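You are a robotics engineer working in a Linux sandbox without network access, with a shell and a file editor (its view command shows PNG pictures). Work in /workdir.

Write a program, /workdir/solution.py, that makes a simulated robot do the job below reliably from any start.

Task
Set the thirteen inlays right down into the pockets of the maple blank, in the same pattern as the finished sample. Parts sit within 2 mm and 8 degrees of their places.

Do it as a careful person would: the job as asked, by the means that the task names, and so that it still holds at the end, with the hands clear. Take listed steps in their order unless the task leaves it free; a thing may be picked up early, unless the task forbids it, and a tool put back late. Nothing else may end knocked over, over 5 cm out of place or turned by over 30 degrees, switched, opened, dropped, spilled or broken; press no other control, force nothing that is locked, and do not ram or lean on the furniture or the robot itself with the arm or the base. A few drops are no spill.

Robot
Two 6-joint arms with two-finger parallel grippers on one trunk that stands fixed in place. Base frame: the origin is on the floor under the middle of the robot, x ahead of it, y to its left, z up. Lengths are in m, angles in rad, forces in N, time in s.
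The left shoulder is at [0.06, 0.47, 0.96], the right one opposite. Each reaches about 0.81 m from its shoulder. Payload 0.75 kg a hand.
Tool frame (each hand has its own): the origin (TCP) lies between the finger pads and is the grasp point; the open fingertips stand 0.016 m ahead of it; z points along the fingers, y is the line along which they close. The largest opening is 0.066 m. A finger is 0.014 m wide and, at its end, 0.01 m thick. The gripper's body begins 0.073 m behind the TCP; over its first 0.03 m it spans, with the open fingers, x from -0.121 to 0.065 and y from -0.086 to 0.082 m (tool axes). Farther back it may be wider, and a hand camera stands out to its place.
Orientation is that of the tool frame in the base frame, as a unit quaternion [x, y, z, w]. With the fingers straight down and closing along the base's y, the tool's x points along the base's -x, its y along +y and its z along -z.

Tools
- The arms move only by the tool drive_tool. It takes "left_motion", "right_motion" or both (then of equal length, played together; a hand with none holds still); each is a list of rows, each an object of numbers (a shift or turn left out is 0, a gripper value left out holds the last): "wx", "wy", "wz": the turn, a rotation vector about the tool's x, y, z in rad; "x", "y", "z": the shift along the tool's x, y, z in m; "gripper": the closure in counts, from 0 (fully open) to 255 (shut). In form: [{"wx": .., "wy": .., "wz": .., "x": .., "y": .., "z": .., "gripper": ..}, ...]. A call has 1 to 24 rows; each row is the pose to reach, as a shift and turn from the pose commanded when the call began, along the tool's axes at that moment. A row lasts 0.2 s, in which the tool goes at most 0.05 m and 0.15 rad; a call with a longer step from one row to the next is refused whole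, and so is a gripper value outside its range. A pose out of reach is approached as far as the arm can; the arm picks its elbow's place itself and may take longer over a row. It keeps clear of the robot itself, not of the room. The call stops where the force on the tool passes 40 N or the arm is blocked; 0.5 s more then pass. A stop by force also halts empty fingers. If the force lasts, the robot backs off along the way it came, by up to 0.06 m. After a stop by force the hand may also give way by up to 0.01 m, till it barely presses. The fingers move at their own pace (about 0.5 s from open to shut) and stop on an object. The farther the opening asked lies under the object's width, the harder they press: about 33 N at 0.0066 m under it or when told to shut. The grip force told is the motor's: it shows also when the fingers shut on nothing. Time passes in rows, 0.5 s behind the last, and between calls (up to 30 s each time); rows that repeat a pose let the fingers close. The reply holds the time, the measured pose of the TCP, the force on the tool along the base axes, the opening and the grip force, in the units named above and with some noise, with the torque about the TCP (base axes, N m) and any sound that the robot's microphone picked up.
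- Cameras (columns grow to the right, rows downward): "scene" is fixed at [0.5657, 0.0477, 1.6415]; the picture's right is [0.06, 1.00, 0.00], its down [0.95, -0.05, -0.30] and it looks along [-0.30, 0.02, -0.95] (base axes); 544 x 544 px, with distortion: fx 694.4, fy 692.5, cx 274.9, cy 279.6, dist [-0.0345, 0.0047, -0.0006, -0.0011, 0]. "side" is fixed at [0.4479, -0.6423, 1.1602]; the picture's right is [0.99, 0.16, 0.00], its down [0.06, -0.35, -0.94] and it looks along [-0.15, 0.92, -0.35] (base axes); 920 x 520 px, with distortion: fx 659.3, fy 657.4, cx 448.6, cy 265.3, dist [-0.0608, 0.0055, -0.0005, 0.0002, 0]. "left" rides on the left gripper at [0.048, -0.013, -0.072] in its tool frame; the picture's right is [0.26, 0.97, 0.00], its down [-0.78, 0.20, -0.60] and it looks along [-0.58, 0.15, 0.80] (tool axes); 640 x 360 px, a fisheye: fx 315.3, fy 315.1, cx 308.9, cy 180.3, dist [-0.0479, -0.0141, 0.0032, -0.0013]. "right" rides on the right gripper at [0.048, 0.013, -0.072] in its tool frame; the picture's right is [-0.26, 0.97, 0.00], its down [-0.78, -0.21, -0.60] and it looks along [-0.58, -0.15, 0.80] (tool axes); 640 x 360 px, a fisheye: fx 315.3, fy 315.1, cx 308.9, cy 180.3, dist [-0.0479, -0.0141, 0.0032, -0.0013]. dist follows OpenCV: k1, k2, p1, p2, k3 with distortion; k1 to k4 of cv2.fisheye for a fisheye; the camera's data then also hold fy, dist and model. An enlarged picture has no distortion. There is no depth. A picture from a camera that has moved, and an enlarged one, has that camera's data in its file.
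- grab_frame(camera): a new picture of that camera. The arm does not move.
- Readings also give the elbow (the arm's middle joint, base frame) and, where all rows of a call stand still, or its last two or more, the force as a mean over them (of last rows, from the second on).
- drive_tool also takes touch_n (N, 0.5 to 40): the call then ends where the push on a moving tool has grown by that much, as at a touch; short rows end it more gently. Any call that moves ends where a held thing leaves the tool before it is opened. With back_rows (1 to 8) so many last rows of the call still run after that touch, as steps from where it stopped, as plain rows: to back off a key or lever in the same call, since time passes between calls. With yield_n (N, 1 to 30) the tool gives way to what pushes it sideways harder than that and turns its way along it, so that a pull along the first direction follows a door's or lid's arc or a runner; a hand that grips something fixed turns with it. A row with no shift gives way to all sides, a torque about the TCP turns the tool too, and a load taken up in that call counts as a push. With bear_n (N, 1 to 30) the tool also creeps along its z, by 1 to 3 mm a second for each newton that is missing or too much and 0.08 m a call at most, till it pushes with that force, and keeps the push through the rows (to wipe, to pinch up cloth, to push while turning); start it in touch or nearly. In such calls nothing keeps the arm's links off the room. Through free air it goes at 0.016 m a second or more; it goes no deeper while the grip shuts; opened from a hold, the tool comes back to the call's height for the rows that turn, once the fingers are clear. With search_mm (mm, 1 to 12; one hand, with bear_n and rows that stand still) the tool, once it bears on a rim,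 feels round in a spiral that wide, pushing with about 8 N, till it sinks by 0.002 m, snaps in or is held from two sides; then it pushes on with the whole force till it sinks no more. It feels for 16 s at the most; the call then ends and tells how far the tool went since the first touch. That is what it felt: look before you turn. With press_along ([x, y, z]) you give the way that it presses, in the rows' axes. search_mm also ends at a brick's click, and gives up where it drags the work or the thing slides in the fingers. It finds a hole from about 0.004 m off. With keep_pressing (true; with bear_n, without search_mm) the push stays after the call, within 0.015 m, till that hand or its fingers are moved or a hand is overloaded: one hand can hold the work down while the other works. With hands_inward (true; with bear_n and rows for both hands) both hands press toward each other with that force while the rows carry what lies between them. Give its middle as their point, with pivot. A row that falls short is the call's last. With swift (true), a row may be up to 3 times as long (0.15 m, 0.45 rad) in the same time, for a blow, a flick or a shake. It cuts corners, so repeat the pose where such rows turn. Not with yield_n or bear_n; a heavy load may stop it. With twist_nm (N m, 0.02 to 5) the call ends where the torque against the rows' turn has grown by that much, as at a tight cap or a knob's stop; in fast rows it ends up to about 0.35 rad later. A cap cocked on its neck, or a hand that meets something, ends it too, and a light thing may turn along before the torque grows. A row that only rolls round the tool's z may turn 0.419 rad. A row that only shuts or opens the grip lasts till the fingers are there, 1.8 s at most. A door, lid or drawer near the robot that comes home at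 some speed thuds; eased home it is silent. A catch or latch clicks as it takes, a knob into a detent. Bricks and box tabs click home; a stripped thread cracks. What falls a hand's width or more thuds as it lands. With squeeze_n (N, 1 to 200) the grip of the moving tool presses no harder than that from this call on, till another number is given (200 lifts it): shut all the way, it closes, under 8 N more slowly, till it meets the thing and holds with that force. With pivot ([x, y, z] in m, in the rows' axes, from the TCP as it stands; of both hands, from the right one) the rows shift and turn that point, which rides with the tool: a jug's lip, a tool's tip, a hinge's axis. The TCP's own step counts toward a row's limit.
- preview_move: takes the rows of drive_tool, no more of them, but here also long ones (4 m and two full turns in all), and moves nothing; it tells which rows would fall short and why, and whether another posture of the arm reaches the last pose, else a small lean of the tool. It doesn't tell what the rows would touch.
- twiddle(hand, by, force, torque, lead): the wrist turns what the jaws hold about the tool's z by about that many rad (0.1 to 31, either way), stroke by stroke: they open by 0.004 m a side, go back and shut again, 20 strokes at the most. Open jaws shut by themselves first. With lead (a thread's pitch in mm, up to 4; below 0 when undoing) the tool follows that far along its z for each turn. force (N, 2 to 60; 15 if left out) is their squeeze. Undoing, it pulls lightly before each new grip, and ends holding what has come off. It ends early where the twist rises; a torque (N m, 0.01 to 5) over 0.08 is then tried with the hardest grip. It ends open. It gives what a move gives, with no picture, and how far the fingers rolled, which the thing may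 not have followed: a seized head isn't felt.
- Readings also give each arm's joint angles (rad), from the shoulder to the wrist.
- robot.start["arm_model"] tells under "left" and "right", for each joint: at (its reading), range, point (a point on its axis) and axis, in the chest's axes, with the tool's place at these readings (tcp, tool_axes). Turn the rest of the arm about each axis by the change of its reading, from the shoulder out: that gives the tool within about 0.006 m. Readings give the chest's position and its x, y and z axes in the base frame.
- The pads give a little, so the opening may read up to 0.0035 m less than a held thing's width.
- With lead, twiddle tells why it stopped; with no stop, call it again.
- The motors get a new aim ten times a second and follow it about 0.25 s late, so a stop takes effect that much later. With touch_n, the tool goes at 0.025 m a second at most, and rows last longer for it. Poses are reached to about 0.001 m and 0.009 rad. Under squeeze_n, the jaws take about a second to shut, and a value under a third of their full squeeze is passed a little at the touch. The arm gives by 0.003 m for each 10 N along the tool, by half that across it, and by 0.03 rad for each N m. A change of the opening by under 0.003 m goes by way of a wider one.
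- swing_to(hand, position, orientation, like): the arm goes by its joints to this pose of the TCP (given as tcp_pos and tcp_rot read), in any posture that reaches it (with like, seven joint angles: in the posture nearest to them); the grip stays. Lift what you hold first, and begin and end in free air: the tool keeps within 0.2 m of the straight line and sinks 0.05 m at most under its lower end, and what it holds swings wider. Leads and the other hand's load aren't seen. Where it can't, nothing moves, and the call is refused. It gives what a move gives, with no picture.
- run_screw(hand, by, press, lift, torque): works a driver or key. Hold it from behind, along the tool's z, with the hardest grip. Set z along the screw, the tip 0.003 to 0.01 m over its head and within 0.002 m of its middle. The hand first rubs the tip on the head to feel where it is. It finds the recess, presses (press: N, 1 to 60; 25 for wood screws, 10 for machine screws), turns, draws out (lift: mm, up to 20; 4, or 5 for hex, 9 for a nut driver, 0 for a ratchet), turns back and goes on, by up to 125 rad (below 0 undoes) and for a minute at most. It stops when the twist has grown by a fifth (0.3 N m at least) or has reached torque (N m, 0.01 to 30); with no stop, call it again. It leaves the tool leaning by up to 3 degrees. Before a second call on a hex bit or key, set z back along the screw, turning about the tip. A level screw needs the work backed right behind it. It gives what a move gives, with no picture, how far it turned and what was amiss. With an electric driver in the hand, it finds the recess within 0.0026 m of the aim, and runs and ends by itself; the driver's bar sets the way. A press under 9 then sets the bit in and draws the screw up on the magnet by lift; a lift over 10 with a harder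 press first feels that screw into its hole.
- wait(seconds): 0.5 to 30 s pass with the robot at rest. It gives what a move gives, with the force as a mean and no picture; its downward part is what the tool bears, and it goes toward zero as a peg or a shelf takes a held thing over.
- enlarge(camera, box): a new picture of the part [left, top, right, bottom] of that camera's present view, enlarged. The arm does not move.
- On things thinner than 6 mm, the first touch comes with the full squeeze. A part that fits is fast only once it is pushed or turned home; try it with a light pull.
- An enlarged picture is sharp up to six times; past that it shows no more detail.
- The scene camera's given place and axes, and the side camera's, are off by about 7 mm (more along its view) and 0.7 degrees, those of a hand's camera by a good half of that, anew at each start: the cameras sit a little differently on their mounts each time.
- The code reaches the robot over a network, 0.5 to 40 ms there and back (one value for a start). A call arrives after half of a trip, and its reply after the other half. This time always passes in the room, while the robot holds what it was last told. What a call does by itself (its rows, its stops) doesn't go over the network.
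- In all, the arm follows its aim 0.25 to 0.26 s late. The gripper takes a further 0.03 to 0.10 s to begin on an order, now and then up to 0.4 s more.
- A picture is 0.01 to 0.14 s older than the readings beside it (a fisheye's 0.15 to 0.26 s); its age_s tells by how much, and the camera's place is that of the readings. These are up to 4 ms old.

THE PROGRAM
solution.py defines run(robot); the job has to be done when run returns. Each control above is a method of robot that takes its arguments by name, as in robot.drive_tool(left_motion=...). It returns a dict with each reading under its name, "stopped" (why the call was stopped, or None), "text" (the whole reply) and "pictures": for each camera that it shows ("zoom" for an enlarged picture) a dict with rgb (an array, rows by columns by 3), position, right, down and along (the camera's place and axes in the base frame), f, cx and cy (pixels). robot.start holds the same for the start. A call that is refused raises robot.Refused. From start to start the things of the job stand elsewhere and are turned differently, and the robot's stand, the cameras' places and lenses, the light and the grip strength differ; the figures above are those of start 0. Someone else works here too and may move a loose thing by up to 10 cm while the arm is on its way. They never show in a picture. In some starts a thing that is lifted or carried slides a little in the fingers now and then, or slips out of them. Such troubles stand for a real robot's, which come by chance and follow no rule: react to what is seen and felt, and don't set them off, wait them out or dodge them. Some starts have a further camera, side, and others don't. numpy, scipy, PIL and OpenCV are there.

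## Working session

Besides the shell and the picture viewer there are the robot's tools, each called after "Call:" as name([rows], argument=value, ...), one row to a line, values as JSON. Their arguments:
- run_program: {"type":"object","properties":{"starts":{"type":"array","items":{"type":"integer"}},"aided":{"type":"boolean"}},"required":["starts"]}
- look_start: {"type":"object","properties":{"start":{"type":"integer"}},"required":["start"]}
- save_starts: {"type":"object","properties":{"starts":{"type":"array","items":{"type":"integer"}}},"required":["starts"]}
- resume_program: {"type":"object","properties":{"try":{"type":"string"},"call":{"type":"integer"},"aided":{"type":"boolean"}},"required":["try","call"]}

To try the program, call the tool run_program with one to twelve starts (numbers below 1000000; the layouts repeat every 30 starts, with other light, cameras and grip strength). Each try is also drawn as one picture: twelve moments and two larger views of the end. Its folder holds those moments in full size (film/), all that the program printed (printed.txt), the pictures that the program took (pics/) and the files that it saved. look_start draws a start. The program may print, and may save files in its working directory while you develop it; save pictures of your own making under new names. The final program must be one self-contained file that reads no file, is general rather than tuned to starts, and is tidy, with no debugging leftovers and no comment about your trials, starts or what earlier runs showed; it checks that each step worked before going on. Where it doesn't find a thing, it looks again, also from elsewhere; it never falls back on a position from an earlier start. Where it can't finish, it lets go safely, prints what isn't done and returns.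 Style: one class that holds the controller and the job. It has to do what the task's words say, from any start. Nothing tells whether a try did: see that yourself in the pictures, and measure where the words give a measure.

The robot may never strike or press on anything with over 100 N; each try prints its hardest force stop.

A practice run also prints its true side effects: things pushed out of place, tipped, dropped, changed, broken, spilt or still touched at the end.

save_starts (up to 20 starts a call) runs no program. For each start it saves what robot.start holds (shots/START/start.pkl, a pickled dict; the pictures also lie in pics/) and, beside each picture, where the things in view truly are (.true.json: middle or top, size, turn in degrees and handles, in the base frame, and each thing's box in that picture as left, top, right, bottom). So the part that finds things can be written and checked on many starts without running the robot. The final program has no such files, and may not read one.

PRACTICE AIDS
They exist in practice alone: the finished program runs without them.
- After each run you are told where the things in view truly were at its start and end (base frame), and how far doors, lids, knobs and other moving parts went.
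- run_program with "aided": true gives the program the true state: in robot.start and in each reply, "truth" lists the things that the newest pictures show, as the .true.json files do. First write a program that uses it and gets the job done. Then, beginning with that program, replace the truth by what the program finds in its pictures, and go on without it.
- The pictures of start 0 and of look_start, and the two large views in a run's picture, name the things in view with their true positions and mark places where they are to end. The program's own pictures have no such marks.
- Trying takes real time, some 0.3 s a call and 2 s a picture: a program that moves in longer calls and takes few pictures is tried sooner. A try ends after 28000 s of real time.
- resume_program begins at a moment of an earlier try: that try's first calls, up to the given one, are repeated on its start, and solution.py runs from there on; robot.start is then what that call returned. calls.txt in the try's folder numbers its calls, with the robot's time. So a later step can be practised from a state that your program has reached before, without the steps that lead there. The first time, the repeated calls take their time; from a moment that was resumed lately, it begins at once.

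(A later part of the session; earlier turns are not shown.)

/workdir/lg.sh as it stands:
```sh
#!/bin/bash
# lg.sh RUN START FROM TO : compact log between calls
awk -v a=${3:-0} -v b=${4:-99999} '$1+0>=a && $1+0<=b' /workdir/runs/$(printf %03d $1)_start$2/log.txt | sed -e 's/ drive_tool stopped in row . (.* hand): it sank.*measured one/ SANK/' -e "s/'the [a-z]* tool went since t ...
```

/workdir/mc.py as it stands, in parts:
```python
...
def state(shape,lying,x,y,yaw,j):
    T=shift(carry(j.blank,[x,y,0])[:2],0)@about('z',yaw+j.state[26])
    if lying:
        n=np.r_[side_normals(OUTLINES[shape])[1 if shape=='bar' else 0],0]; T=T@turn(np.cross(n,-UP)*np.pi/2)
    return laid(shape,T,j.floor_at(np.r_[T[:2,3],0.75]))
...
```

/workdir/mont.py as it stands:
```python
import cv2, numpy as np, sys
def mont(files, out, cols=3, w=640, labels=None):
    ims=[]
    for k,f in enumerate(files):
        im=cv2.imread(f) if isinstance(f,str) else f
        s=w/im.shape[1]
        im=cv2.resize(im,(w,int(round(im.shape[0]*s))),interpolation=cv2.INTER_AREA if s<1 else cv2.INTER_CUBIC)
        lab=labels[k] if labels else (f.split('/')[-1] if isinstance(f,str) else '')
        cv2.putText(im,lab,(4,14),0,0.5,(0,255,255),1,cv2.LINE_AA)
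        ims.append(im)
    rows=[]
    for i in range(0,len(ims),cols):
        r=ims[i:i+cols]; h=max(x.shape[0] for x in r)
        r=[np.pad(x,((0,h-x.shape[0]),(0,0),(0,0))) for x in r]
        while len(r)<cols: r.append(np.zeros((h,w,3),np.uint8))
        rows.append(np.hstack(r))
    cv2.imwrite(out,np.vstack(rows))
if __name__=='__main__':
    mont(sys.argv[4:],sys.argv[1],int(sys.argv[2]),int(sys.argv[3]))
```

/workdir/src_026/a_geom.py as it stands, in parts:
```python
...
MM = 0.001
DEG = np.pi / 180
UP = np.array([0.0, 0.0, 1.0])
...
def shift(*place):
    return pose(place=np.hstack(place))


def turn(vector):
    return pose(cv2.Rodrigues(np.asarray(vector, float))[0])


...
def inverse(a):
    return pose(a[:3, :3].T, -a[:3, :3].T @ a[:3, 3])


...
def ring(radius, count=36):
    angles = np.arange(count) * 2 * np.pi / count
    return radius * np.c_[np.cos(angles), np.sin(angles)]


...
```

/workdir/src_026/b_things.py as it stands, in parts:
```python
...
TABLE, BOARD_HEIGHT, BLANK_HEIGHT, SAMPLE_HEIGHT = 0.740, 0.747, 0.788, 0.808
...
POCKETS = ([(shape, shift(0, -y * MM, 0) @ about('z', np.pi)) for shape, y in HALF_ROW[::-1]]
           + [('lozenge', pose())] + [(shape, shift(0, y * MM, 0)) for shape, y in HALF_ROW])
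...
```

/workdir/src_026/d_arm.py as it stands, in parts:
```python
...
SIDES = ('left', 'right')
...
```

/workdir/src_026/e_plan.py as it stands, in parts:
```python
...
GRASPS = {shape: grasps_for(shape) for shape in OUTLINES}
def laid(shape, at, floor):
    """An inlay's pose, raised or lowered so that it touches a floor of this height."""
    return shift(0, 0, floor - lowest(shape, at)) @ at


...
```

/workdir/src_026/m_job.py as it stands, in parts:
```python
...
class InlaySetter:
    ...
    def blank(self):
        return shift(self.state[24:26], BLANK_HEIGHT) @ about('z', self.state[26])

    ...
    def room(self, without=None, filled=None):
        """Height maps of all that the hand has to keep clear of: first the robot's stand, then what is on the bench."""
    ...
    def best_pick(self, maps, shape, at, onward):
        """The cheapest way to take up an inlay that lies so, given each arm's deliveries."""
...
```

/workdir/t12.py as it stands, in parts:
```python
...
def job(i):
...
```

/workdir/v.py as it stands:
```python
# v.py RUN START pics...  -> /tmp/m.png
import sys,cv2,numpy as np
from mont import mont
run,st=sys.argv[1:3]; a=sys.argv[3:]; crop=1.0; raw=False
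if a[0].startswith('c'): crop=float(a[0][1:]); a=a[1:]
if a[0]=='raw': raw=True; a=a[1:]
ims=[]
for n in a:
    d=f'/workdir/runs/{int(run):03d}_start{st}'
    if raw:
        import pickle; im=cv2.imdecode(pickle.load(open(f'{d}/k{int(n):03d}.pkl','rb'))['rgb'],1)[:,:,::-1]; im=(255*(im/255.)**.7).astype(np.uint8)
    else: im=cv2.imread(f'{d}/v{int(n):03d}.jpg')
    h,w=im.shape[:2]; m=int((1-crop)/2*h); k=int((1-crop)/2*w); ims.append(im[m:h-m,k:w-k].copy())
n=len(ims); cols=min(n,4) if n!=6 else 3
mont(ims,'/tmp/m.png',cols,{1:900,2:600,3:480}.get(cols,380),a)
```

Call:
run_program(starts=[282,283,284,285,286,287,288,289,290,291,292,293])

```text
start 282: the program ran to its end; ended at 909 s after 419 calls; force stops 0; side effects: none; picture: runs/027_start282/film.png
truly, at the start (base frame, m): red arrow inlay middle [0.473, 0.113, 0.753], turned -101.0 degrees; black dot inlay middle [0.443, 0.089, 0.753], turned 148.0 degrees; teal bar inlay middle [0.473, -0.043, 0.753], turned 3.0 degrees; purple diamond inlay middle [0.428, -0.069, 0.753], turned 100.0 degrees; black bar inlay middle [0.438, 0.2, 0.753], turned 122.0 degrees; red dot inlay middle [0.473, 0.061, 0.753], turned 91.0 degrees; teal lozenge inlay middle [0.378, 0.068, 0.746], turned 148.0 degrees; red dot inlay middle [0.387, -0.029, 0.746], turned 106.0 degrees; black bar inlay middle [0.36, -0.143, 0.746], turned -141.0 degrees; purple diamond inlay middle [0.428, 0.139, 0.753], turned 96.0 degrees; teal bar inlay middle [0.473, 0.009, 0.753], turned -10.0 degrees; black dot inlay middle [0.42, -0.01, 0.753], turned -96.0 degrees; red arrow inlay middle [0.488, 0.237, 0.746], turned 29.0 degrees; green cue tip middle [0.412, 0.319, 0.761], turned -90.0 degrees; felt-topped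 inlay board middle [0.451, 0.035, 0.743], turned -90.0 degrees; white ferrule middle [0.46, 0.319, 0.759], turned -90.0 degrees
truly, at the end (base frame, m): red arrow inlay middle [0.553, -0.105, 0.789], turned -90.0 degrees; black dot inlay middle [0.553, 0.149, 0.789], turned 160.0 degrees; teal bar inlay middle [0.553, -0.061, 0.789], turned -90.0 degrees; purple diamond inlay middle [0.553, -0.036, 0.789], turned 90.0 degrees; black bar inlay middle [0.553, -0.011, 0.789], turned 91.0 degrees; red dot inlay middle [0.553, 0.064, 0.789], turned 26.0 degrees; teal lozenge inlay middle [0.553, 0.035, 0.789], turned -90.0 degrees; red dot inlay middle [0.553, 0.006, 0.789], turned 160.0 degrees; black bar inlay middle [0.553, 0.081, 0.789], turned -90.0 degrees; purple diamond inlay middle [0.553, 0.106, 0.789], turned 90.0 degrees; teal bar inlay middle [0.553, 0.131, 0.789], turned 90.0 degrees; black dot inlay middle [0.553, -0.078, 0.789], turned -147.0 degrees; red arrow inlay middle [0.553, 0.175, 0.789], turned 90.0 degrees; blue cue tip middle [0.412, 0.373, 0.761], turned -90.0 degrees; black cue tip middle [0.412, 0.427, 0.761], turned -90.0 degrees; green cue tip middle [0.412, 0.319, 0.761], turned -90.0 degrees
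All thirteen inlays are set.

start 283: the program ran to its end; ended at 1030 s after 455 calls; force stops 0; side effects: none; picture: runs/027_start283/film.png
truly, at the start (base frame, m): red arrow inlay middle [0.474, -0.015, 0.753], turned -106.0 degrees; black dot inlay middle [0.427, -0.037, 0.753], turned 81.0 degrees; teal bar inlay middle [0.464, -0.194, 0.753], turned -82.0 degrees; purple diamond inlay middle [0.415, -0.207, 0.753], turned -56.0 degrees; black bar inlay middle [0.453, 0.135, 0.746], turned -129.0 degrees; red dot inlay middle [0.487, -0.064, 0.753], turned 112.0 degrees; teal lozenge inlay middle [0.423, -0.089, 0.753], turned -87.0 degrees; red dot inlay middle [0.47, -0.262, 0.753], turned 30.0 degrees; black bar inlay middle [0.362, -0.261, 0.746], turned 120.0 degrees; purple diamond inlay middle [0.408, 0.022, 0.751], turned -163.0 degrees; teal bar inlay middle [0.476, -0.107, 0.753], turned -29.0 degrees; black dot inlay middle [0.418, -0.141, 0.753], turned 82.0 degrees; red arrow inlay middle [0.475, 0.065, 0.753], turned -64.0 degrees; green cue tip middle [0.412, 0.219, 0.761], turned -90.0 degrees; white ferrule middle [0.46, 0.219, 0.759], turned -90.0 degrees; orange tip clamp middle [0.51, 0.219, 0.773], turned -90.0 degrees
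truly, at the end (base frame, m): red arrow inlay middle [0.554, -0.205, 0.789], turned -89.0 degrees; black dot inlay middle [0.553, 0.048, 0.789], turned 30.0 degrees; teal bar inlay middle [0.554, -0.161, 0.789], turned -90.0 degrees; purple diamond inlay middle [0.554, -0.136, 0.789], turned -90.0 degrees; black bar inlay middle [0.553, -0.019, 0.789], turned 90.0 degrees; red dot inlay middle [0.553, -0.036, 0.789], turned -148.0 degrees; teal lozenge inlay middle [0.553, -0.065, 0.789], turned -90.0 degrees; red dot inlay middle [0.554, -0.094, 0.789], turned -85.0 degrees; black bar inlay middle [0.554, -0.111, 0.789], turned -89.0 degrees; purple diamond inlay middle [0.553, 0.006, 0.789], turned -90.0 degrees; teal bar inlay middle [0.553, 0.031, 0.789], turned 90.0 degrees; black dot inlay middle [0.553, -0.179, 0.789], turned -43.0 degrees; red arrow inlay middle [0.553, 0.075, 0.789], turned 90.0 degrees; brown cue tip middle [0.412, 0.381, 0.761], turned -90.0 degrees; black cue tip middle [0.412, 0.327, 0.761], turned -90.0 degrees; blue cue tip middle [0.412, 0.273, 0.761], turned -90.0 degrees
M298 the teal bar is not under the hand
All thirteen inlays are set.

start 284: the program ran to its end; ended at 1067 s after 457 calls; force stops 0; side effects: none; picture: runs/027_start284/film.png
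truly, at the start (base frame, m): red arrow inlay middle [0.524, 0.126, 0.753], turned -100.0 degrees; black dot inlay middle [0.479, 0.1, 0.753], turned 87.0 degrees; teal bar inlay middle [0.559, -0.049, 0.744], turned 172.0 degrees; purple diamond inlay middle [0.481, -0.056, 0.753], turned 101.0 degrees; black bar inlay middle [0.429, 0.22, 0.746], turned 27.0 degrees; red dot inlay middle [0.524, 0.074, 0.753], turned 92.0 degrees; teal lozenge inlay middle [0.423, 0.114, 0.746], turned -155.0 degrees; red dot inlay middle [0.485, -0.163, 0.746], turned 77.0 degrees; black bar inlay middle [0.422, -0.155, 0.746], turned -35.0 degrees; purple diamond inlay middle [0.442, 0.168, 0.748], turned -100.0 degrees; teal bar inlay middle [0.525, 0.022, 0.753], turned -9.0 degrees; black dot inlay middle [0.48, -0.004, 0.753], turned 88.0 degrees; red arrow inlay middle [0.499, 0.215, 0.753], turned -42.0 degrees; felt-topped inlay board middle [0.503, 0.048, 0.743], turned -89.0 degrees; pocketed maple blank middle [0.603, 0.035, 0.764], turned -90.0 degrees; green cue tip middle [0.462, 0.319, 0.761], turned -90.0 degrees
truly, at the end (base frame, m): 
All thirteen inlays are set.

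start 285: the program ran to its end; ended at 1225 s after 540 calls; force stops 0; side effects: none; picture: runs/027_start285/film.png
truly, at the start (base frame, m): red arrow inlay middle [0.405, 0.124, 0.753], turned -100.0 degrees; black dot inlay middle [0.333, 0.112, 0.746], turned -90.0 degrees; teal bar inlay middle [0.439, -0.054, 0.744], turned -19.0 degrees; purple diamond inlay middle [0.331, -0.054, 0.748], turned -80.0 degrees; black bar inlay middle [0.329, 0.197, 0.75], turned 97.0 degrees; red dot inlay middle [0.405, 0.072, 0.753], turned 92.0 degrees; teal lozenge inlay middle [0.352, 0.065, 0.753], turned -11.0 degrees; red dot inlay middle [0.451, -0.087, 0.746], turned -93.0 degrees; black bar inlay middle [0.36, -0.118, 0.753], turned 56.0 degrees; purple diamond inlay middle [0.327, 0.159, 0.748], turned -96.0 degrees; teal bar inlay middle [0.406, 0.02, 0.753], turned -9.0 degrees; black dot inlay middle [0.361, -0.006, 0.753], turned 88.0 degrees; red arrow inlay middle [0.404, 0.176, 0.753], turned -85.0 degrees; green cue tip middle [0.362, 0.319, 0.761], turned -90.0 degrees; white ferrule middle [0.41, 0.319, 0.759], turned -90.0 degrees; orange tip clamp middle [0.46, 0.319, 0.773], turned -90.0 degrees
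truly, at the end (base frame, m): 
All thirteen inlays are set.

start 286: the program ran to its end; ended at 875 s after 406 calls; force stops 0; side effects: none; picture: runs/027_start286/film.png
truly, at the start (base frame, m): red arrow inlay middle [0.477, 0.088, 0.753], turned -103.0 degrees; black dot inlay middle [0.403, 0.057, 0.746], turned -92.0 degrees; teal bar inlay middle [0.471, -0.068, 0.753], turned 1.0 degrees; purple diamond inlay middle [0.387, -0.052, 0.746], turned -146.0 degrees; black bar inlay middle [0.379, 0.156, 0.746], turned 42.0 degrees; red dot inlay middle [0.475, 0.036, 0.753], turned 89.0 degrees; teal lozenge inlay middle [0.359, 0.069, 0.746], turned 36.0 degrees; red dot inlay middle [0.469, -0.12, 0.753], turned 80.0 degrees; black bar inlay middle [0.385, -0.197, 0.746], turned -50.0 degrees; purple diamond inlay middle [0.432, 0.139, 0.753], turned 66.0 degrees; teal bar inlay middle [0.473, -0.016, 0.753], turned -12.0 degrees; black dot inlay middle [0.427, -0.04, 0.753], turned 85.0 degrees; red arrow inlay middle [0.471, 0.18, 0.753], turned -84.0 degrees; green cue tip middle [0.412, 0.269, 0.761], turned -90.0 degrees; white ferrule middle [0.46, 0.269, 0.759], turned -90.0 degrees; orange tip clamp middle [0.51, 0.269, 0.773], turned -90.0 degrees
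truly, at the end (base frame, m): red arrow inlay middle [0.553, -0.155, 0.789], turned -90.0 degrees; black dot inlay middle [0.555, 0.098, 0.789], turned 74.0 degrees; teal bar inlay middle [0.554, -0.112, 0.789], turned -90.0 degrees; purple diamond inlay middle [0.554, -0.087, 0.789], turned -90.0 degrees; black bar inlay middle [0.554, 0.031, 0.789], turned 90.0 degrees; red dot inlay middle [0.554, 0.014, 0.789], turned 118.0 degrees; teal lozenge inlay middle [0.554, -0.015, 0.789], turned 90.0 degrees; red dot inlay middle [0.554, -0.044, 0.789], turned 14.0 degrees; black bar inlay middle [0.554, -0.062, 0.789], turned 91.0 degrees; purple diamond inlay middle [0.554, 0.056, 0.789], turned 90.0 degrees; teal bar inlay middle [0.554, 0.081, 0.789], turned -90.0 degrees; black dot inlay middle [0.554, -0.129, 0.789], turned -140.0 degrees; red arrow inlay middle [0.555, 0.124, 0.789], turned 90.0 degrees; black cue tip middle [0.412, 0.377, 0.761], turned -90.0 degrees; brown cue tip middle [0.412, 0.431, 0.761], turned -90.0 degrees; blue cue tip middle [0.412, 0.323, 0.761], turned -90.0 degrees
M218 the black bar is not under the hand
All thirteen inlays are set.

start 287: the program ran to its end; ended at 1065 s after 466 calls; force stops 0; side effects: none; picture: runs/027_start287/film.png
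truly, at the start (base frame, m): red arrow inlay middle [0.423, 0.013, 0.753], turned -101.0 degrees; black dot inlay middle [0.378, -0.013, 0.753], turned 86.0 degrees; teal bar inlay middle [0.424, -0.163, 0.753], turned -120.0 degrees; purple diamond inlay middle [0.319, -0.08, 0.746], turned -4.0 degrees; black bar inlay middle [0.316, 0.091, 0.746], turned 133.0 degrees; red dot inlay middle [0.423, -0.039, 0.753], turned 91.0 degrees; teal lozenge inlay middle [0.333, -0.034, 0.746], turned 126.0 degrees; red dot inlay middle [0.456, -0.226, 0.746], turned 92.0 degrees; black bar inlay middle [0.33, -0.221, 0.746], turned 122.0 degrees; purple diamond inlay middle [0.326, 0.016, 0.746], turned 82.0 degrees; teal bar inlay middle [0.423, -0.091, 0.753], turned -10.0 degrees; black dot inlay middle [0.378, -0.117, 0.753], turned 87.0 degrees; red arrow inlay middle [0.404, 0.097, 0.753], turned -89.0 degrees; orange tip clamp middle [0.46, 0.219, 0.773], turned -90.0 degrees; white ferrule middle [0.41, 0.219, 0.759], turned -90.0 degrees; green cue tip middle [0.362, 0.219, 0.761], turned -90.0 degrees
truly, at the end (base frame, m): red arrow inlay middle [0.503, -0.205, 0.789], turned -90.0 degrees; black dot inlay middle [0.503, 0.048, 0.789], turned -2.0 degrees; teal bar inlay middle [0.503, -0.161, 0.789], turned 90.0 degrees; purple diamond inlay middle [0.503, -0.136, 0.789], turned 90.0 degrees; black bar inlay middle [0.503, -0.019, 0.789], turned -90.0 degrees; red dot inlay middle [0.503, -0.036, 0.789], turned 180.0 degrees; teal lozenge inlay middle [0.503, -0.065, 0.789], turned 89.0 degrees; red dot inlay middle [0.503, -0.094, 0.789], turned -145.0 degrees; black bar inlay middle [0.503, -0.111, 0.789], turned 90.0 degrees; purple diamond inlay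 middle [0.503, 0.006, 0.789], turned 90.0 degrees; teal bar inlay middle [0.503, 0.031, 0.789], turned 90.0 degrees; black dot inlay middle [0.503, -0.179, 0.789], turned 71.0 degrees; red arrow inlay middle [0.503, 0.074, 0.789], turned 90.0 degrees; brown cue tip middle [0.362, 0.381, 0.761], turned -90.0 degrees; black cue tip middle [0.362, 0.327, 0.761], turned -90.0 degrees; white ferrule middle [0.41, 0.381, 0.759], turned -90.0 degrees
M94 the black dot is not where it was seen
M134 the right arm stopped: stopped in row 16 (right hand): the held thing left the tool; the commanded pose is now the measured one
All thirteen inlays are set.

start 288: the program ran to its end; ended at 1165 s after 525 calls; force stops 0; side effects: none; picture: runs/027_start288/film.png
truly, at the start (base frame, m): red arrow inlay middle [0.395, -0.005, 0.753], turned -115.0 degrees; black dot inlay middle [0.336, -0.017, 0.753], turned 85.0 degrees; teal bar inlay middle [0.378, -0.148, 0.753], turned 2.0 degrees; purple diamond inlay middle [0.332, -0.173, 0.753], turned 99.0 degrees; black bar inlay middle [0.353, 0.093, 0.753], turned -143.0 degrees; red dot inlay middle [0.38, -0.044, 0.753], turned 90.0 degrees; teal lozenge inlay middle [0.335, -0.069, 0.753], turned -83.0 degrees; red dot inlay middle [0.392, -0.214, 0.753], turned 34.0 degrees; black bar inlay middle [0.285, -0.262, 0.746], turned -31.0 degrees; purple diamond inlay middle [0.283, 0.071, 0.746], turned -74.0 degrees; teal bar inlay middle [0.396, -0.087, 0.753], turned 46.0 degrees; black dot inlay middle [0.333, -0.121, 0.753], turned 86.0 degrees; red arrow inlay middle [0.391, 0.126, 0.747], turned -8.0 degrees; orange tip clamp middle [0.41, 0.219, 0.773], turned -90.0 degrees; white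 ferrule middle [0.36, 0.219, 0.759], turned -90.0 degrees; green cue tip middle [0.312, 0.219, 0.761], turned -90.0 degrees
truly, at the end (base frame, m): red arrow inlay middle [0.453, -0.205, 0.789], turned -90.0 degrees; black dot inlay middle [0.453, 0.048, 0.789], turned -151.0 degrees; teal bar inlay middle [0.453, -0.161, 0.789], turned -90.0 degrees; purple diamond inlay middle [0.453, -0.137, 0.789], turned 90.0 degrees; black bar inlay middle [0.453, -0.019, 0.789], turned 90.0 degrees; red dot inlay middle [0.453, -0.036, 0.789], turned 17.0 degrees; teal lozenge inlay middle [0.453, -0.065, 0.789], turned -90.0 degrees; red dot inlay middle [0.453, -0.094, 0.789], turned 109.0 degrees; black bar inlay middle [0.453, -0.111, 0.789], turned -90.0 degrees; purple diamond inlay middle [0.453, 0.006, 0.789], turned -90.0 degrees; teal bar inlay middle [0.453, 0.031, 0.789], turned 90.0 degrees; black dot inlay middle [0.453, -0.179, 0.789], turned -46.0 degrees; red arrow inlay middle [0.454, 0.074, 0.789], turned 90.0 degrees; brown cue tip middle [0.312, 0.381, 0.761], turned -90.0 degrees; black cue tip middle [0.312, 0.327, 0.761], turned -90.0 degrees; white ferrule middle [0.36, 0.381, 0.759], turned -90.0 degrees
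M80 the teal bar is not where it was seen
M189 the black bar does not sit in its pocket
All thirteen inlays are set.

start 289: the program ran to its end; ended at 884 s after 419 calls; force stops 0; side effects: none; picture: runs/027_start289/film.png
truly, at the start (base frame, m): red arrow inlay middle [0.476, 0.171, 0.753], turned -101.0 degrees; black dot inlay middle [0.416, 0.154, 0.753], turned 107.0 degrees; teal bar inlay middle [0.477, 0.015, 0.753], turned 3.0 degrees; purple diamond inlay middle [0.386, -0.008, 0.746], turned 133.0 degrees; black bar inlay middle [0.402, 0.207, 0.746], turned -134.0 degrees; red dot inlay middle [0.477, 0.119, 0.753], turned 91.0 degrees; teal lozenge inlay middle [0.388, 0.105, 0.746], turned 163.0 degrees; red dot inlay middle [0.478, -0.037, 0.753], turned 82.0 degrees; black bar inlay middle [0.438, -0.038, 0.753], turned -105.0 degrees; purple diamond inlay middle [0.431, 0.197, 0.753], turned 96.0 degrees; teal bar inlay middle [0.477, 0.067, 0.753], turned -10.0 degrees; black dot inlay middle [0.432, 0.041, 0.753], turned 87.0 degrees; red arrow inlay middle [0.476, 0.223, 0.753], turned -86.0 degrees; felt-topped inlay board middle [0.455, 0.093, 0.743], turned -90.0 degrees; green cue tip middle [0.412, 0.369, 0.761], turned -90.0 degrees; blue cue tip middle [0.412, 0.423, 0.761], turned -90.0 degrees
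truly, at the end (base frame, m): red arrow inlay middle [0.553, -0.055, 0.789], turned -90.0 degrees; black dot inlay middle [0.553, 0.198, 0.789], turned 119.0 degrees; teal bar inlay middle [0.553, -0.012, 0.789], turned 89.0 degrees; purple diamond inlay middle [0.553, 0.013, 0.789], turned 90.0 degrees; black bar inlay middle [0.553, 0.131, 0.789], turned 90.0 degrees; red dot inlay middle [0.553, 0.114, 0.789], turned 130.0 degrees; teal lozenge inlay middle [0.553, 0.085, 0.789], turned -90.0 degrees; red dot inlay middle [0.553, 0.055, 0.789], turned 56.0 degrees; black bar inlay middle [0.553, 0.038, 0.789], turned -90.0 degrees; purple diamond inlay middle [0.553, 0.156, 0.789], turned 90.0 degrees; teal bar inlay middle [0.553, 0.181, 0.789], turned 90.0 degrees; black dot inlay middle [0.553, -0.029, 0.789], turned 63.0 degrees; red arrow inlay middle [0.553, 0.225, 0.789], turned 90.0 degrees; green cue tip middle [0.412, 0.369, 0.761], turned -90.0 degrees; blue cue tip middle [0.412, 0.423, 0.761], turned -90.0 degrees; black cue tip middle [0.412, 0.477, 0.761], turned -90.0 degrees
All thirteen inlays are set.

start 290: the program ran to its end; ended at 924 s after 417 calls; force stops 0; side effects: none; picture: runs/027_start290/film.png
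truly, at the start (base frame, m): red arrow inlay middle [0.433, 0.081, 0.753], turned 59.0 degrees; black dot inlay middle [0.378, 0.037, 0.753], turned 86.0 degrees; teal bar inlay middle [0.423, -0.093, 0.753], turned 3.0 degrees; purple diamond inlay middle [0.347, -0.104, 0.748], turned -99.0 degrees; black bar inlay middle [0.378, 0.141, 0.753], turned -6.0 degrees; red dot inlay middle [0.456, 0.041, 0.746], turned 89.0 degrees; teal lozenge inlay middle [0.323, -0.005, 0.746], turned -130.0 degrees; red dot inlay middle [0.4, -0.176, 0.753], turned -46.0 degrees; black bar inlay middle [0.363, -0.149, 0.753], turned -114.0 degrees; purple diamond inlay middle [0.321, 0.045, 0.746], turned 163.0 degrees; teal bar inlay middle [0.423, -0.041, 0.753], turned -10.0 degrees; black dot inlay middle [0.378, -0.067, 0.753], turned 87.0 degrees; red arrow inlay middle [0.376, 0.189, 0.746], turned 46.0 degrees; green cue tip middle [0.362, 0.269, 0.761], turned -90.0 degrees; white ferrule middle [0.41, 0.269, 0.759], turned -90.0 degrees; orange tip clamp middle [0.46, 0.269, 0.773], turned -90.0 degrees
truly, at the end (base frame, m): red arrow inlay middle [0.503, -0.155, 0.789], turned -90.0 degrees; black dot inlay middle [0.503, 0.099, 0.789], turned 17.0 degrees; teal bar inlay middle [0.503, -0.111, 0.789], turned -89.0 degrees; purple diamond inlay middle [0.503, -0.086, 0.789], turned -90.0 degrees; black bar inlay middle [0.503, 0.031, 0.789], turned 90.0 degrees; red dot inlay middle [0.503, 0.014, 0.789], turned -156.0 degrees; teal lozenge inlay middle [0.503, -0.015, 0.789], turned -90.0 degrees; red dot inlay middle [0.503, -0.044, 0.789], turned -140.0 degrees; black bar inlay middle [0.503, -0.061, 0.789], turned -90.0 degrees; purple diamond inlay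 middle [0.503, 0.057, 0.789], turned 90.0 degrees; teal bar inlay middle [0.503, 0.081, 0.789], turned 89.0 degrees; black dot inlay middle [0.503, -0.129, 0.789], turned -49.0 degrees; red arrow inlay middle [0.503, 0.125, 0.789], turned 90.0 degrees; black cue tip middle [0.362, 0.377, 0.761], turned -90.0 degrees; brown cue tip middle [0.362, 0.431, 0.761], turned -90.0 degrees; blue cue tip middle [0.362, 0.323, 0.761], turned -90.0 degrees
All thirteen inlays are set.

start 291: the program ran to its end; ended at 877 s after 381 calls; force stops 0; side effects: none; picture: runs/027_start291/film.png
truly, at the start (base frame, m): red arrow inlay middle [0.425, 0.076, 0.753], turned -10.0 degrees; black dot inlay middle [0.378, 0.037, 0.753], turned 86.0 degrees; teal bar inlay middle [0.451, -0.135, 0.746], turned -161.0 degrees; purple diamond inlay middle [0.378, -0.119, 0.753], turned 100.0 degrees; black bar inlay middle [0.331, 0.187, 0.746], turned 29.0 degrees; red dot inlay middle [0.455, 0.037, 0.746], turned -151.0 degrees; teal lozenge inlay middle [0.313, -0.025, 0.746], turned 2.0 degrees; red dot inlay middle [0.389, -0.213, 0.746], turned -165.0 degrees; black bar inlay middle [0.378, -0.171, 0.753], turned -1.0 degrees; purple diamond inlay middle [0.329, 0.061, 0.746], turned -69.0 degrees; teal bar inlay middle [0.423, -0.041, 0.753], turned -10.0 degrees; black dot inlay middle [0.378, -0.067, 0.753], turned 87.0 degrees; red arrow inlay middle [0.423, 0.115, 0.753], turned -86.0 degrees; felt-topped inlay board middle [0.401, -0.015, 0.743], turned -90.0 degrees; green cue tip middle [0.362, 0.269, 0.761], turned -90.0 degrees; white ferrule middle [0.41, 0.269, 0.759], turned -90.0 degrees
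truly, at the end (base frame, m): red arrow inlay middle [0.503, -0.155, 0.789], turned -90.0 degrees; black dot inlay middle [0.503, 0.098, 0.789], turned 173.0 degrees; teal bar inlay middle [0.503, -0.111, 0.789], turned -90.0 degrees; purple diamond inlay middle [0.503, -0.087, 0.789], turned 90.0 degrees; black bar inlay middle [0.503, 0.031, 0.789], turned -90.0 degrees; red dot inlay middle [0.503, 0.014, 0.789], turned 117.0 degrees; teal lozenge inlay middle [0.503, -0.015, 0.789], turned 89.0 degrees; red dot inlay middle [0.503, -0.044, 0.789], turned 45.0 degrees; black bar inlay middle [0.503, -0.061, 0.789], turned -90.0 degrees; purple diamond inlay middle [0.503, 0.056, 0.789], turned -90.0 degrees; teal bar inlay middle [0.503, 0.081, 0.789], turned 90.0 degrees; black dot inlay middle [0.503, -0.129, 0.789], turned 10.0 degrees; red arrow inlay middle [0.503, 0.124, 0.789], turned 90.0 degrees; black cue tip middle [0.362, 0.377, 0.761], turned -90.0 degrees; brown cue tip middle [0.362, 0.431, 0.761], turned -90.0 degrees; blue cue tip middle [0.362, 0.323, 0.761], turned -90.0 degrees
All thirteen inlays are set.

start 292: the program ran to its end; ended at 1330 s after 628 calls; force stops 0; side effects: none; picture: runs/027_start292/film.png
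truly, at the start (base frame, m): red arrow inlay middle [0.505, 0.113, 0.753], turned -103.0 degrees; black dot inlay middle [0.469, 0.125, 0.753], turned 116.0 degrees; teal bar inlay middle [0.5, -0.043, 0.753], turned 1.0 degrees; purple diamond inlay middle [0.447, -0.089, 0.753], turned 117.0 degrees; black bar inlay middle [0.409, 0.216, 0.746], turned 31.0 degrees; red dot inlay middle [0.503, 0.061, 0.753], turned 89.0 degrees; teal lozenge inlay middle [0.457, 0.036, 0.753], turned -84.0 degrees; red dot inlay middle [0.548, -0.139, 0.746], turned 9.0 degrees; black bar inlay middle [0.433, -0.152, 0.75], turned -31.0 degrees; purple diamond inlay middle [0.489, 0.159, 0.753], turned -24.0 degrees; teal bar inlay middle [0.516, -0.009, 0.753], turned -118.0 degrees; black dot inlay middle [0.456, -0.016, 0.753], turned 85.0 degrees; red arrow inlay middle [0.513, 0.206, 0.753], turned -139.0 degrees; green cue tip middle [0.462, 0.319, 0.761], turned -90.0 degrees; blue cue tip middle [0.462, 0.373, 0.761], turned -90.0 degrees; orange tip clamp middle [0.56, 0.319, 0.773], turned -90.0 degrees
truly, at the end (base frame, m): red arrow inlay middle [0.599, -0.106, 0.789], turned -91.0 degrees; black dot inlay middle [0.601, 0.147, 0.789], turned 120.0 degrees; teal bar inlay middle [0.6, -0.063, 0.789], turned -91.0 degrees; purple diamond inlay middle [0.6, -0.038, 0.789], turned 89.0 degrees; black bar inlay middle [0.601, 0.08, 0.789], turned -91.0 degrees; red dot inlay middle [0.601, 0.063, 0.789], turned 13.0 degrees; teal lozenge inlay middle [0.6, 0.033, 0.789], turned -90.0 degrees; red dot inlay middle [0.6, 0.004, 0.789], turned 81.0 degrees; black bar inlay middle [0.6, -0.013, 0.789], turned 89.0 degrees; purple diamond inlay middle [0.601, 0.105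, 0.789], turned -91.0 degrees; teal bar inlay middle [0.601, 0.13, 0.789], turned -91.0 degrees; black dot inlay middle [0.599, -0.08, 0.789], turned 119.0 degrees; red arrow inlay middle [0.602, 0.173, 0.789], turned 89.0 degrees; black cue tip middle [0.462, 0.427, 0.761], turned -90.0 degrees; blue cue tip middle [0.462, 0.373, 0.761], turned -90.0 degrees; brown cue tip middle [0.462, 0.481, 0.761], turned -90.0 degrees
M131 the fingers did not close on the black dot as they should
M366 the black bar does not sit in its pocket
M387 the right arm stopped: stopped in row 3 (right hand): the held thing left the tool; the commanded pose is now the measured one
M406 the black bar cannot be reached
M423 the black bar cannot be reached
All thirteen inlays are set.

start 293: the program ran to its end; ended at 841 s after 383 calls; force stops 0; side effects: none; picture: runs/027_start293/film.png
truly, at the start (base frame, m): red arrow inlay middle [0.438, 0.151, 0.753], turned -70.0 degrees; black dot inlay middle [0.378, 0.137, 0.753], turned 86.0 degrees; teal bar inlay middle [0.42, 0.017, 0.753], turned -144.0 degrees; purple diamond inlay middle [0.378, -0.019, 0.753], turned 100.0 degrees; black bar inlay middle [0.334, 0.278, 0.746], turned -7.0 degrees; red dot inlay middle [0.423, 0.111, 0.753], turned 91.0 degrees; teal lozenge inlay middle [0.323, 0.116, 0.746], turned 129.0 degrees; red dot inlay middle [0.413, -0.023, 0.753], turned 66.0 degrees; black bar inlay middle [0.329, -0.063, 0.746], turned 47.0 degrees; purple diamond inlay middle [0.327, 0.177, 0.746], turned 58.0 degrees; teal bar inlay middle [0.433, 0.072, 0.753], turned 38.0 degrees; black dot inlay middle [0.378, 0.033, 0.753], turned 87.0 degrees; red arrow inlay middle [0.422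, 0.277, 0.75], turned 78.0 degrees; felt-topped inlay board middle [0.401, 0.085, 0.743], turned -90.0 degrees; orange tip clamp middle [0.46, 0.369, 0.773], turned -90.0 degrees; orange tip clamp middle [0.46, 0.423, 0.773], turned -90.0 degrees
truly, at the end (base frame, m): red arrow inlay middle [0.503, -0.055, 0.789], turned -90.0 degrees; black dot inlay middle [0.503, 0.198, 0.789], turned -64.0 degrees; teal bar inlay middle [0.503, -0.012, 0.789], turned -90.0 degrees; purple diamond inlay middle [0.503, 0.013, 0.789], turned 90.0 degrees; black bar inlay middle [0.503, 0.131, 0.789], turned -90.0 degrees; red dot inlay middle [0.503, 0.114, 0.789], turned -47.0 degrees; teal lozenge inlay middle [0.503, 0.084, 0.789], turned -90.0 degrees; red dot inlay middle [0.503, 0.055, 0.789], turned 75.0 degrees; black bar inlay middle [0.503, 0.038, 0.789], turned 89.0 degrees; purple diamond inlay middle [0.503, 0.156, 0.789], turned -90.0 degrees; teal bar inlay middle [0.503, 0.181, 0.789], turned 90.0 degrees; black dot inlay middle [0.503, -0.029, 0.789], turned -168.0 degrees; red arrow inlay middle [0.503, 0.224, 0.789], turned 90.0 degrees; blue cue tip middle [0.362, 0.423, 0.761], turned -90.0 degrees; green cue tip middle [0.362, 0.369, 0.761], turned -90.0 degrees; black cue tip middle [0.362, 0.477, 0.761], turned -90.0 degrees
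All thirteen inlays are set.
```

```bash
cd /workdir && cat > endpics.py <<'EOF'
import cv2,glob,sys,numpy as np
rows=[]
for d in sys.argv[1:]:
    fs=sorted(glob.glob(f'runs/{d}/pics/*_zoom.png'))[-5:]
    rows.append(np.hstack([cv2.resize(np.clip(255*(cv2.imread(f)/255.)**0.8,0,255).astype(np.uint8),(380,380),interpolation=cv2.INTER_AREA) for f in fs]))
cv2.imwrite('/tmp/m.png',np.vstack(rows))
EOF
python3 endpics.py 027_start284 027_start285; for s in 284 285; do grep -E 'HOME|PROUD|OUT' runs/027_start$s/log.txt | tail -13 | awk '{printf "%s%s z%s | ", $3,$4,$12}'; echo; done; ./lg.sh 27 292 340 470 | grep -vE 'found pic|blank pic' | cut -c1-150 | head -70
```

```text
HOME0 z-0.0 | HOME1 z0.0 | HOME2 z-0.0 | HOME3 z-0.7 | HOME4 z-0.3 | HOME5 z-0.6 | HOME6 z-0.0 | HOME7 z-0.4 | HOME8 z0.1 | HOME9 z0.1 | HOME10 z-0.2 | HOME11 z-0.6 | HOME12 z-0.0 | 
HOME0 z-0.0 | HOME1 z-0.2 | HOME2 z-0.2 | HOME3 z-0.1 | HOME4 z0.2 | HOME5 z0.1 | HOME6 z-0.1 | HOME7 z0.1 | HOME8 z0.1 | HOME9 z0.0 | HOME10 z-0.1 | HOME11 z-0.4 | HOME12 z0.1 | 
 342 730 held pic 102 True s0.76 c1.00 n64 first [0.1 -0.4 -1.0 |0.3 0.2 -1.0] o6.8
 342 730 off (-2.4 0.8 19.0) tilt 11.3
 344 733 held pic 103 True s0.78 c1.00 n67 first [-0.2 0.0 0.2 |0.0 -0.0 0.3] o6.8
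 344 733 off (0.7 2.4 13.5) tilt 14.3
 345 739 ENTER bar 4 right sl44 tilt13 wend12 down30 pull5 aim (-1.5 0.0 0.0) F [-6. -0. 2.]
 346 739 RESULT (0.6 1.2 1.7) tilt 12.2
 347 741 fingers 13.0 -> 12.8 hand (612.9 -11.7 793.9)
 351 752 OUT 4 pic 105 s0.73 c0.71 n45 [0.1 -0.3 3.1 |1.2 9.3 0.5]
 353 755 PROUD 4 pic 106 s0.93 c0.62 n52 [0.1 -0.4 2.4 |-0.3 13.4 0.9]
 358 767 PRESS sway0.0
 359 768 PRESSED 4 (-1.5 -0.3 2.6)
 364 778 OUT 4 pic 108 s0.68 c0.80 n45 [-0.1 -0.2 1.9 |-0.7 8.7 0.9]
 366 781 OUT 4 pic 109 s0.67 c0.86 n45 [-0.2 -0.3 2.4 |-0.4 8.9 0.9]
 366 781 MISHAP the black bar does not sit in its pocket
 375 786 overview pic 110 cast [ 0.0061 -0.0023]
 375 786 survey 5 lacking set()
 375 786 plan 4 black bar (604.9 -9.1 794.5) t12 y-179 s0.90 cost 5.1 right w8 slant 43>55 roll -8 seat
 378 799 plan 4 black bar (602.3 -15.3 794.9) t14 y-179 s0.73 cost 4.7 right w8 slant 41>55 roll -9 seat
 381 810 track pic 112 s0.84 c1.00 n81 [4.8 5.8 -0.0 |3.0 -0.7 -0.2] z 794.8
 384 814 track pic 113 s0.83 c1.00 n82 [0.1 -1.7 -0.6 |-0.1 0.1 -0.2] z 794.2
 385 815 fingers 0.0 -> 7.5 hand (613.8 -10.2 797.9)
 387 817 ! drive_tool stopped in row 3 (right hand): the held thing left the tool; the commanded pose is now the measured one []
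 387 817 MISHAP the right arm stopped: stopped in row 3 (right hand): the held thing left the tool; the commanded pose is now the measured one
 396 823 overview pic 114 cast [ 0.0061 -0.0023]
 396 823 survey 5 lacking set()
 396 823 plan 4 black bar (605.5 -5.2 793.4) t5 y179 s0.66 cost 5.1 right w8 slant 50>55 roll -4 seat
 406 857 plan 4 black bar (603.2 -11.6 794.4) t38 y145 s0.74 cost inf
 406 857 MISHAP the black bar cannot be reached
 415 864 overview pic 119 cast [ 0.0061 -0.0023]
 415 864 survey 6 lacking set()
 415 864 plan 4 black bar (605.4 -5.2 793.4) t6 y179 s0.69 cost inf
 423 892 plan 4 black bar (605.0 -10.5 794.8) t28 y176 s0.89 cost inf
 423 892 MISHAP the black bar cannot be reached
 432 898 overview pic 122 cast [ 0.0061 -0.0023]
 432 898 survey 6 lacking set()
 432 898 plan 4 black bar (592.1 -7.7 797.4) t37 y-169 s0.40 cost inf
 445 936 plan 4 black bar (606.7 -9.0 794.6) t31 y176 s0.77 cost 11.0 left w8 slant 43>33 roll 29 rest (490.4 0.8 755.0) t9
 448 948 track pic 126 s0.76 c1.00 n79 [0.7 0.9 0.1 |2.2 0.7 -0.5] z 794.8
 451 951 track pic 127 s0.74 c1.00 n78 [-0.4 -0.9 0.2 |-0.1 0.0 -0.2] z 794.9
 452 952 fingers 0.0 -> 6.7 hand (613.5 -6.4 799.2)
 455 958 held pic 128 True s0.73 c1.00 n43 first [0.3 -0.1 0.6 |0.1 0.1 -1.1] o6.6
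 458 962 fingers 20.0 -> 19.6 hand (497.7 3.3 757.5)
 462 971 plan 4 black bar (491.8 2.1 753.5) t0 y0 s0.91 cost 4.4 right w8 slant 42>43 roll -0 seat
 468 991 track pic 130 s0.91 c1.00 n77 [0.6 1.5 -0.3 |0.1 -0.0 0.4] z 753.3
```

View /tmp/m.png

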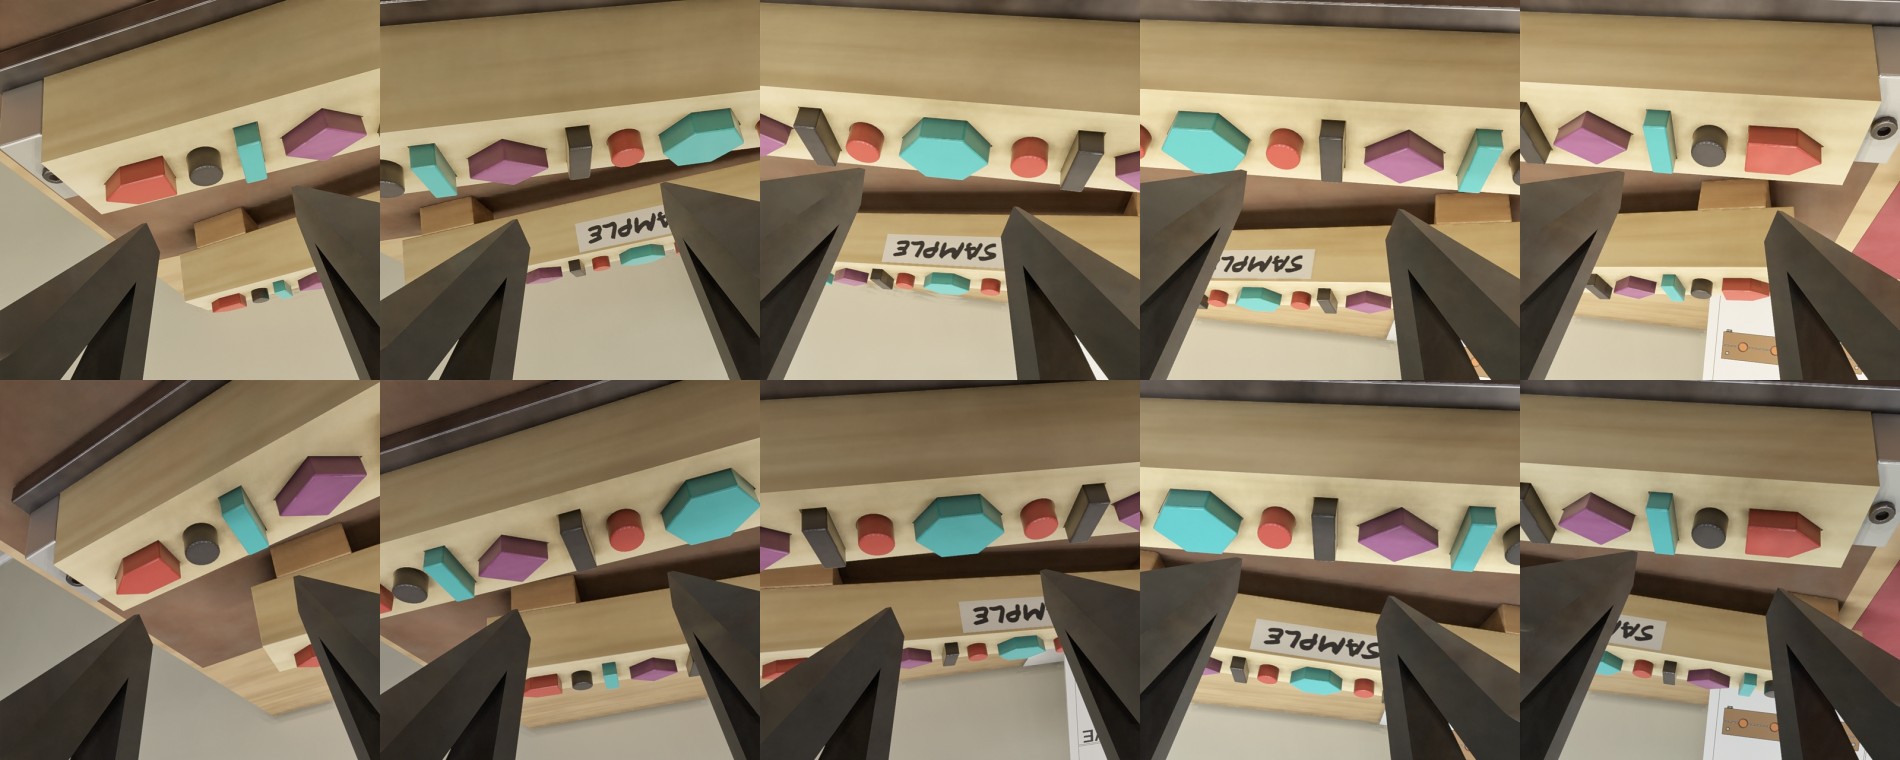

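```bash
cd /workdir && cat mc.py | head -30; cat > mc3.py <<'EOF'
# inlays tilted in their pocket or lying on the blank: how many cannot be taken, with the blank where it is or slid nearer
from t12 import *
from multiprocessing import Pool
def one(a):
    i,k,filled=a; j=job(i); j.loose=[]; shape=POCKETS[k][0]; rng=np.random.default_rng(k)
    j.state[24]=0.603+0.05*round((j.state[24]-0.603)/0.05); j.bench=j.blank; j.sample=j.blank@shift(.11,0,.02)
    j.done=set(range(13))-{k} if filled else set(range(k))
    free={s:Record(costs=np.zeros(len(GRASPS[shape].costs)),goals=[None]*999,poses=np.zeros((999,4,4))) for s in SIDES}
    Ts=[]
    for n in range(12):
        way=ring(1,24)[rng.integers(24)] if shape!='bar' else ring(1,4)[rng.integers(4)]; t=rng.uniform(8,32)*DEG
        T=shift(np.r_[way*t*9*MM,0])@POCKETS[k][1]@turn(np.r_[np.cross(UP,np.r_[way,0])*t*1]) ; T=laid(shape,j.blank@T,BLANK_HEIGHT-rng.uniform(1,4)*MM); Ts.append(inverse(j.blank)@T)
    x0=j.state[24]; out=[]
    for pull in (0,30):
        j.state[24]=x0-pull*MM; maps=j.room()
        out.append(sum(np.isinf(j.best_pick(maps,shape,j.blank@T,free).cost) for T in Ts))
    return out
if __name__=='__main__':
    with Pool(2) as P:
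        for i in map(int,sys.argv[1:]):
            for filled in (0,1):
                r=np.array(P.map(one,[(i,k,filled) for k in range(13)])); print(i,filled,'of 12: now',r[:,0],'slid',r[:,1],flush=True)
EOF
time python3 mc3.py 22 28 0
```

```text
from t12 import *
from multiprocessing import Pool
def state(shape,lying,x,y,yaw,j):
    T=shift(carry(j.blank,[x,y,0])[:2],0)@about('z',yaw+j.state[26])
    if lying:
        n=np.r_[side_normals(OUTLINES[shape])[1 if shape=='bar' else 0],0]; T=T@turn(np.cross(n,-UP)*np.pi/2)
    return laid(shape,T,j.floor_at(np.r_[T[:2,3],0.75]))
def one(a):
    i,shape,lying=a; j=job(i); j.loose=[]; maps=j.room(); rng=np.random.default_rng(1); out=[]
    free={s:Record(costs=np.zeros(len(GRASPS[shape].costs)),goals=[None]*999,poses=np.zeros((999,4,4))) for s in SIDES}
    for gapx in (0,5,12,20,-1,-2):
        res=[]
        for _ in range(16):
            y,yaw=rng.uniform(-.15,.15),rng.uniform(0,2*np.pi); T=state(shape,lying,-0.04,y,yaw,j); P=carry(inverse(j.blank)@T,SOLIDS[shape].corners)
            dx=-0.0275-gapx*MM-P[:,0].max() if gapx>=0 else 0.0275+(0.003 if gapx==-1 else 0.02)-P[:,0].min()
            T=state(shape,lying,-0.04+dx,y,yaw,j); res.append(j.best_pick(maps,shape,T,free).cost)
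        res=np.array(res); out.append('%2d/%2d'%(np.isinf(res).sum(),(res>6).sum()))
    return '%d %.3f %-8s %d  '%(i,j.blank[0,3],shape,lying)+'  '.join(out)
if __name__=='__main__':
    print('inf/>6 of 16 at gap 0 5 12 20 | behind 3, 20')
    with Pool(2) as P: print('\n'.join(P.map(one,[(int(i),s,l) for i in sys.argv[1:] for s in OUTLINES for l in (0,1)])))
22 0 of 12: now [0 0 0 0 0 0 0 0 0 0 0 0 0] slid [0 0 0 0 0 0 0 0 0 0 0 0 0]
22 1 of 12: now [0 0 0 0 0 0 0 0 0 0 0 0 0] slid [0 0 0 0 0 0 0 0 0 0 0 0 0]
28 0 of 12: now [0 0 0 0 0 0 0 0 0 0 0 0 0] slid [0 0 0 0 0 0 0 0 0 0 0 0 0]
28 1 of 12: now [0 0 0 0 0 0 0 0 0 0 0 0 0] slid [0 0 0 0 0 0 0 0 0 0 0 0 0]
0 0 of 12: now [0 0 0 0 0 0 0 0 0 0 0 0 0] slid [0 0 0 0 0 0 0 0 0 0 0 0 0]
0 1 of 12: now [0 0 0 0 0 0 0 0 0 0 0 0 0] slid [0 0 0 0 0 0 0 0 0 0 0 0 0]
real	1m3.836s
user	1m51.521s
sys	0m1.998s
```

```bash
cd /workdir && ./lg.sh 27 292 397 446 | grep -E 'found pic.*black bar|MISHAP|plan|survey' | cut -c1-120; python3 v.py 27 292 c0.6 115 116 117 118 120 121 123 124 125 126
```

```text
 399 840 found pic 115 black bar (603.2 -11.6 794.4) t38 y145 s0.74
 403 849 found pic 117 black bar (603.7 -11.1 794.9) t27 y177 s0.91
 406 857 found pic 118 black bar (592.1 -7.7 797.4) t37 y-169 s0.89
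 406 857 plan 4 black bar (603.2 -11.6 794.4) t38 y145 s0.74 cost inf
 406 857 MISHAP the black bar cannot be reached
 415 864 found pic 119 black bar (605.4 -5.2 793.4) t6 y179 s0.69
 415 864 survey 6 lacking set()
 415 864 plan 4 black bar (605.4 -5.2 793.4) t6 y179 s0.69 cost inf
 418 880 found pic 120 black bar (606.9 -9.3 794.8) t29 y176 s0.74
 423 892 found pic 121 black bar (605.0 -10.5 794.8) t28 y176 s0.89
 423 892 plan 4 black bar (605.0 -10.5 794.8) t28 y176 s0.89 cost inf
 423 892 MISHAP the black bar cannot be reached
 432 898 found pic 122 black bar (605.5 -5.2 793.4) t6 y179 s0.68
 432 898 survey 6 lacking set()
 432 898 plan 4 black bar (592.1 -7.7 797.4) t37 y-169 s0.40 cost inf
 435 914 found pic 123 black bar (604.6 -8.8 794.8) t27 y177 s0.93
 445 936 found pic 125 black bar (606.7 -9.0 794.6) t31 y176 s0.77
 445 936 plan 4 black bar (606.7 -9.0 794.6) t31 y176 s0.77 cost 11.0 left w8 slant 43>33 roll 29 rest (490.4 0.8 755.0)
```

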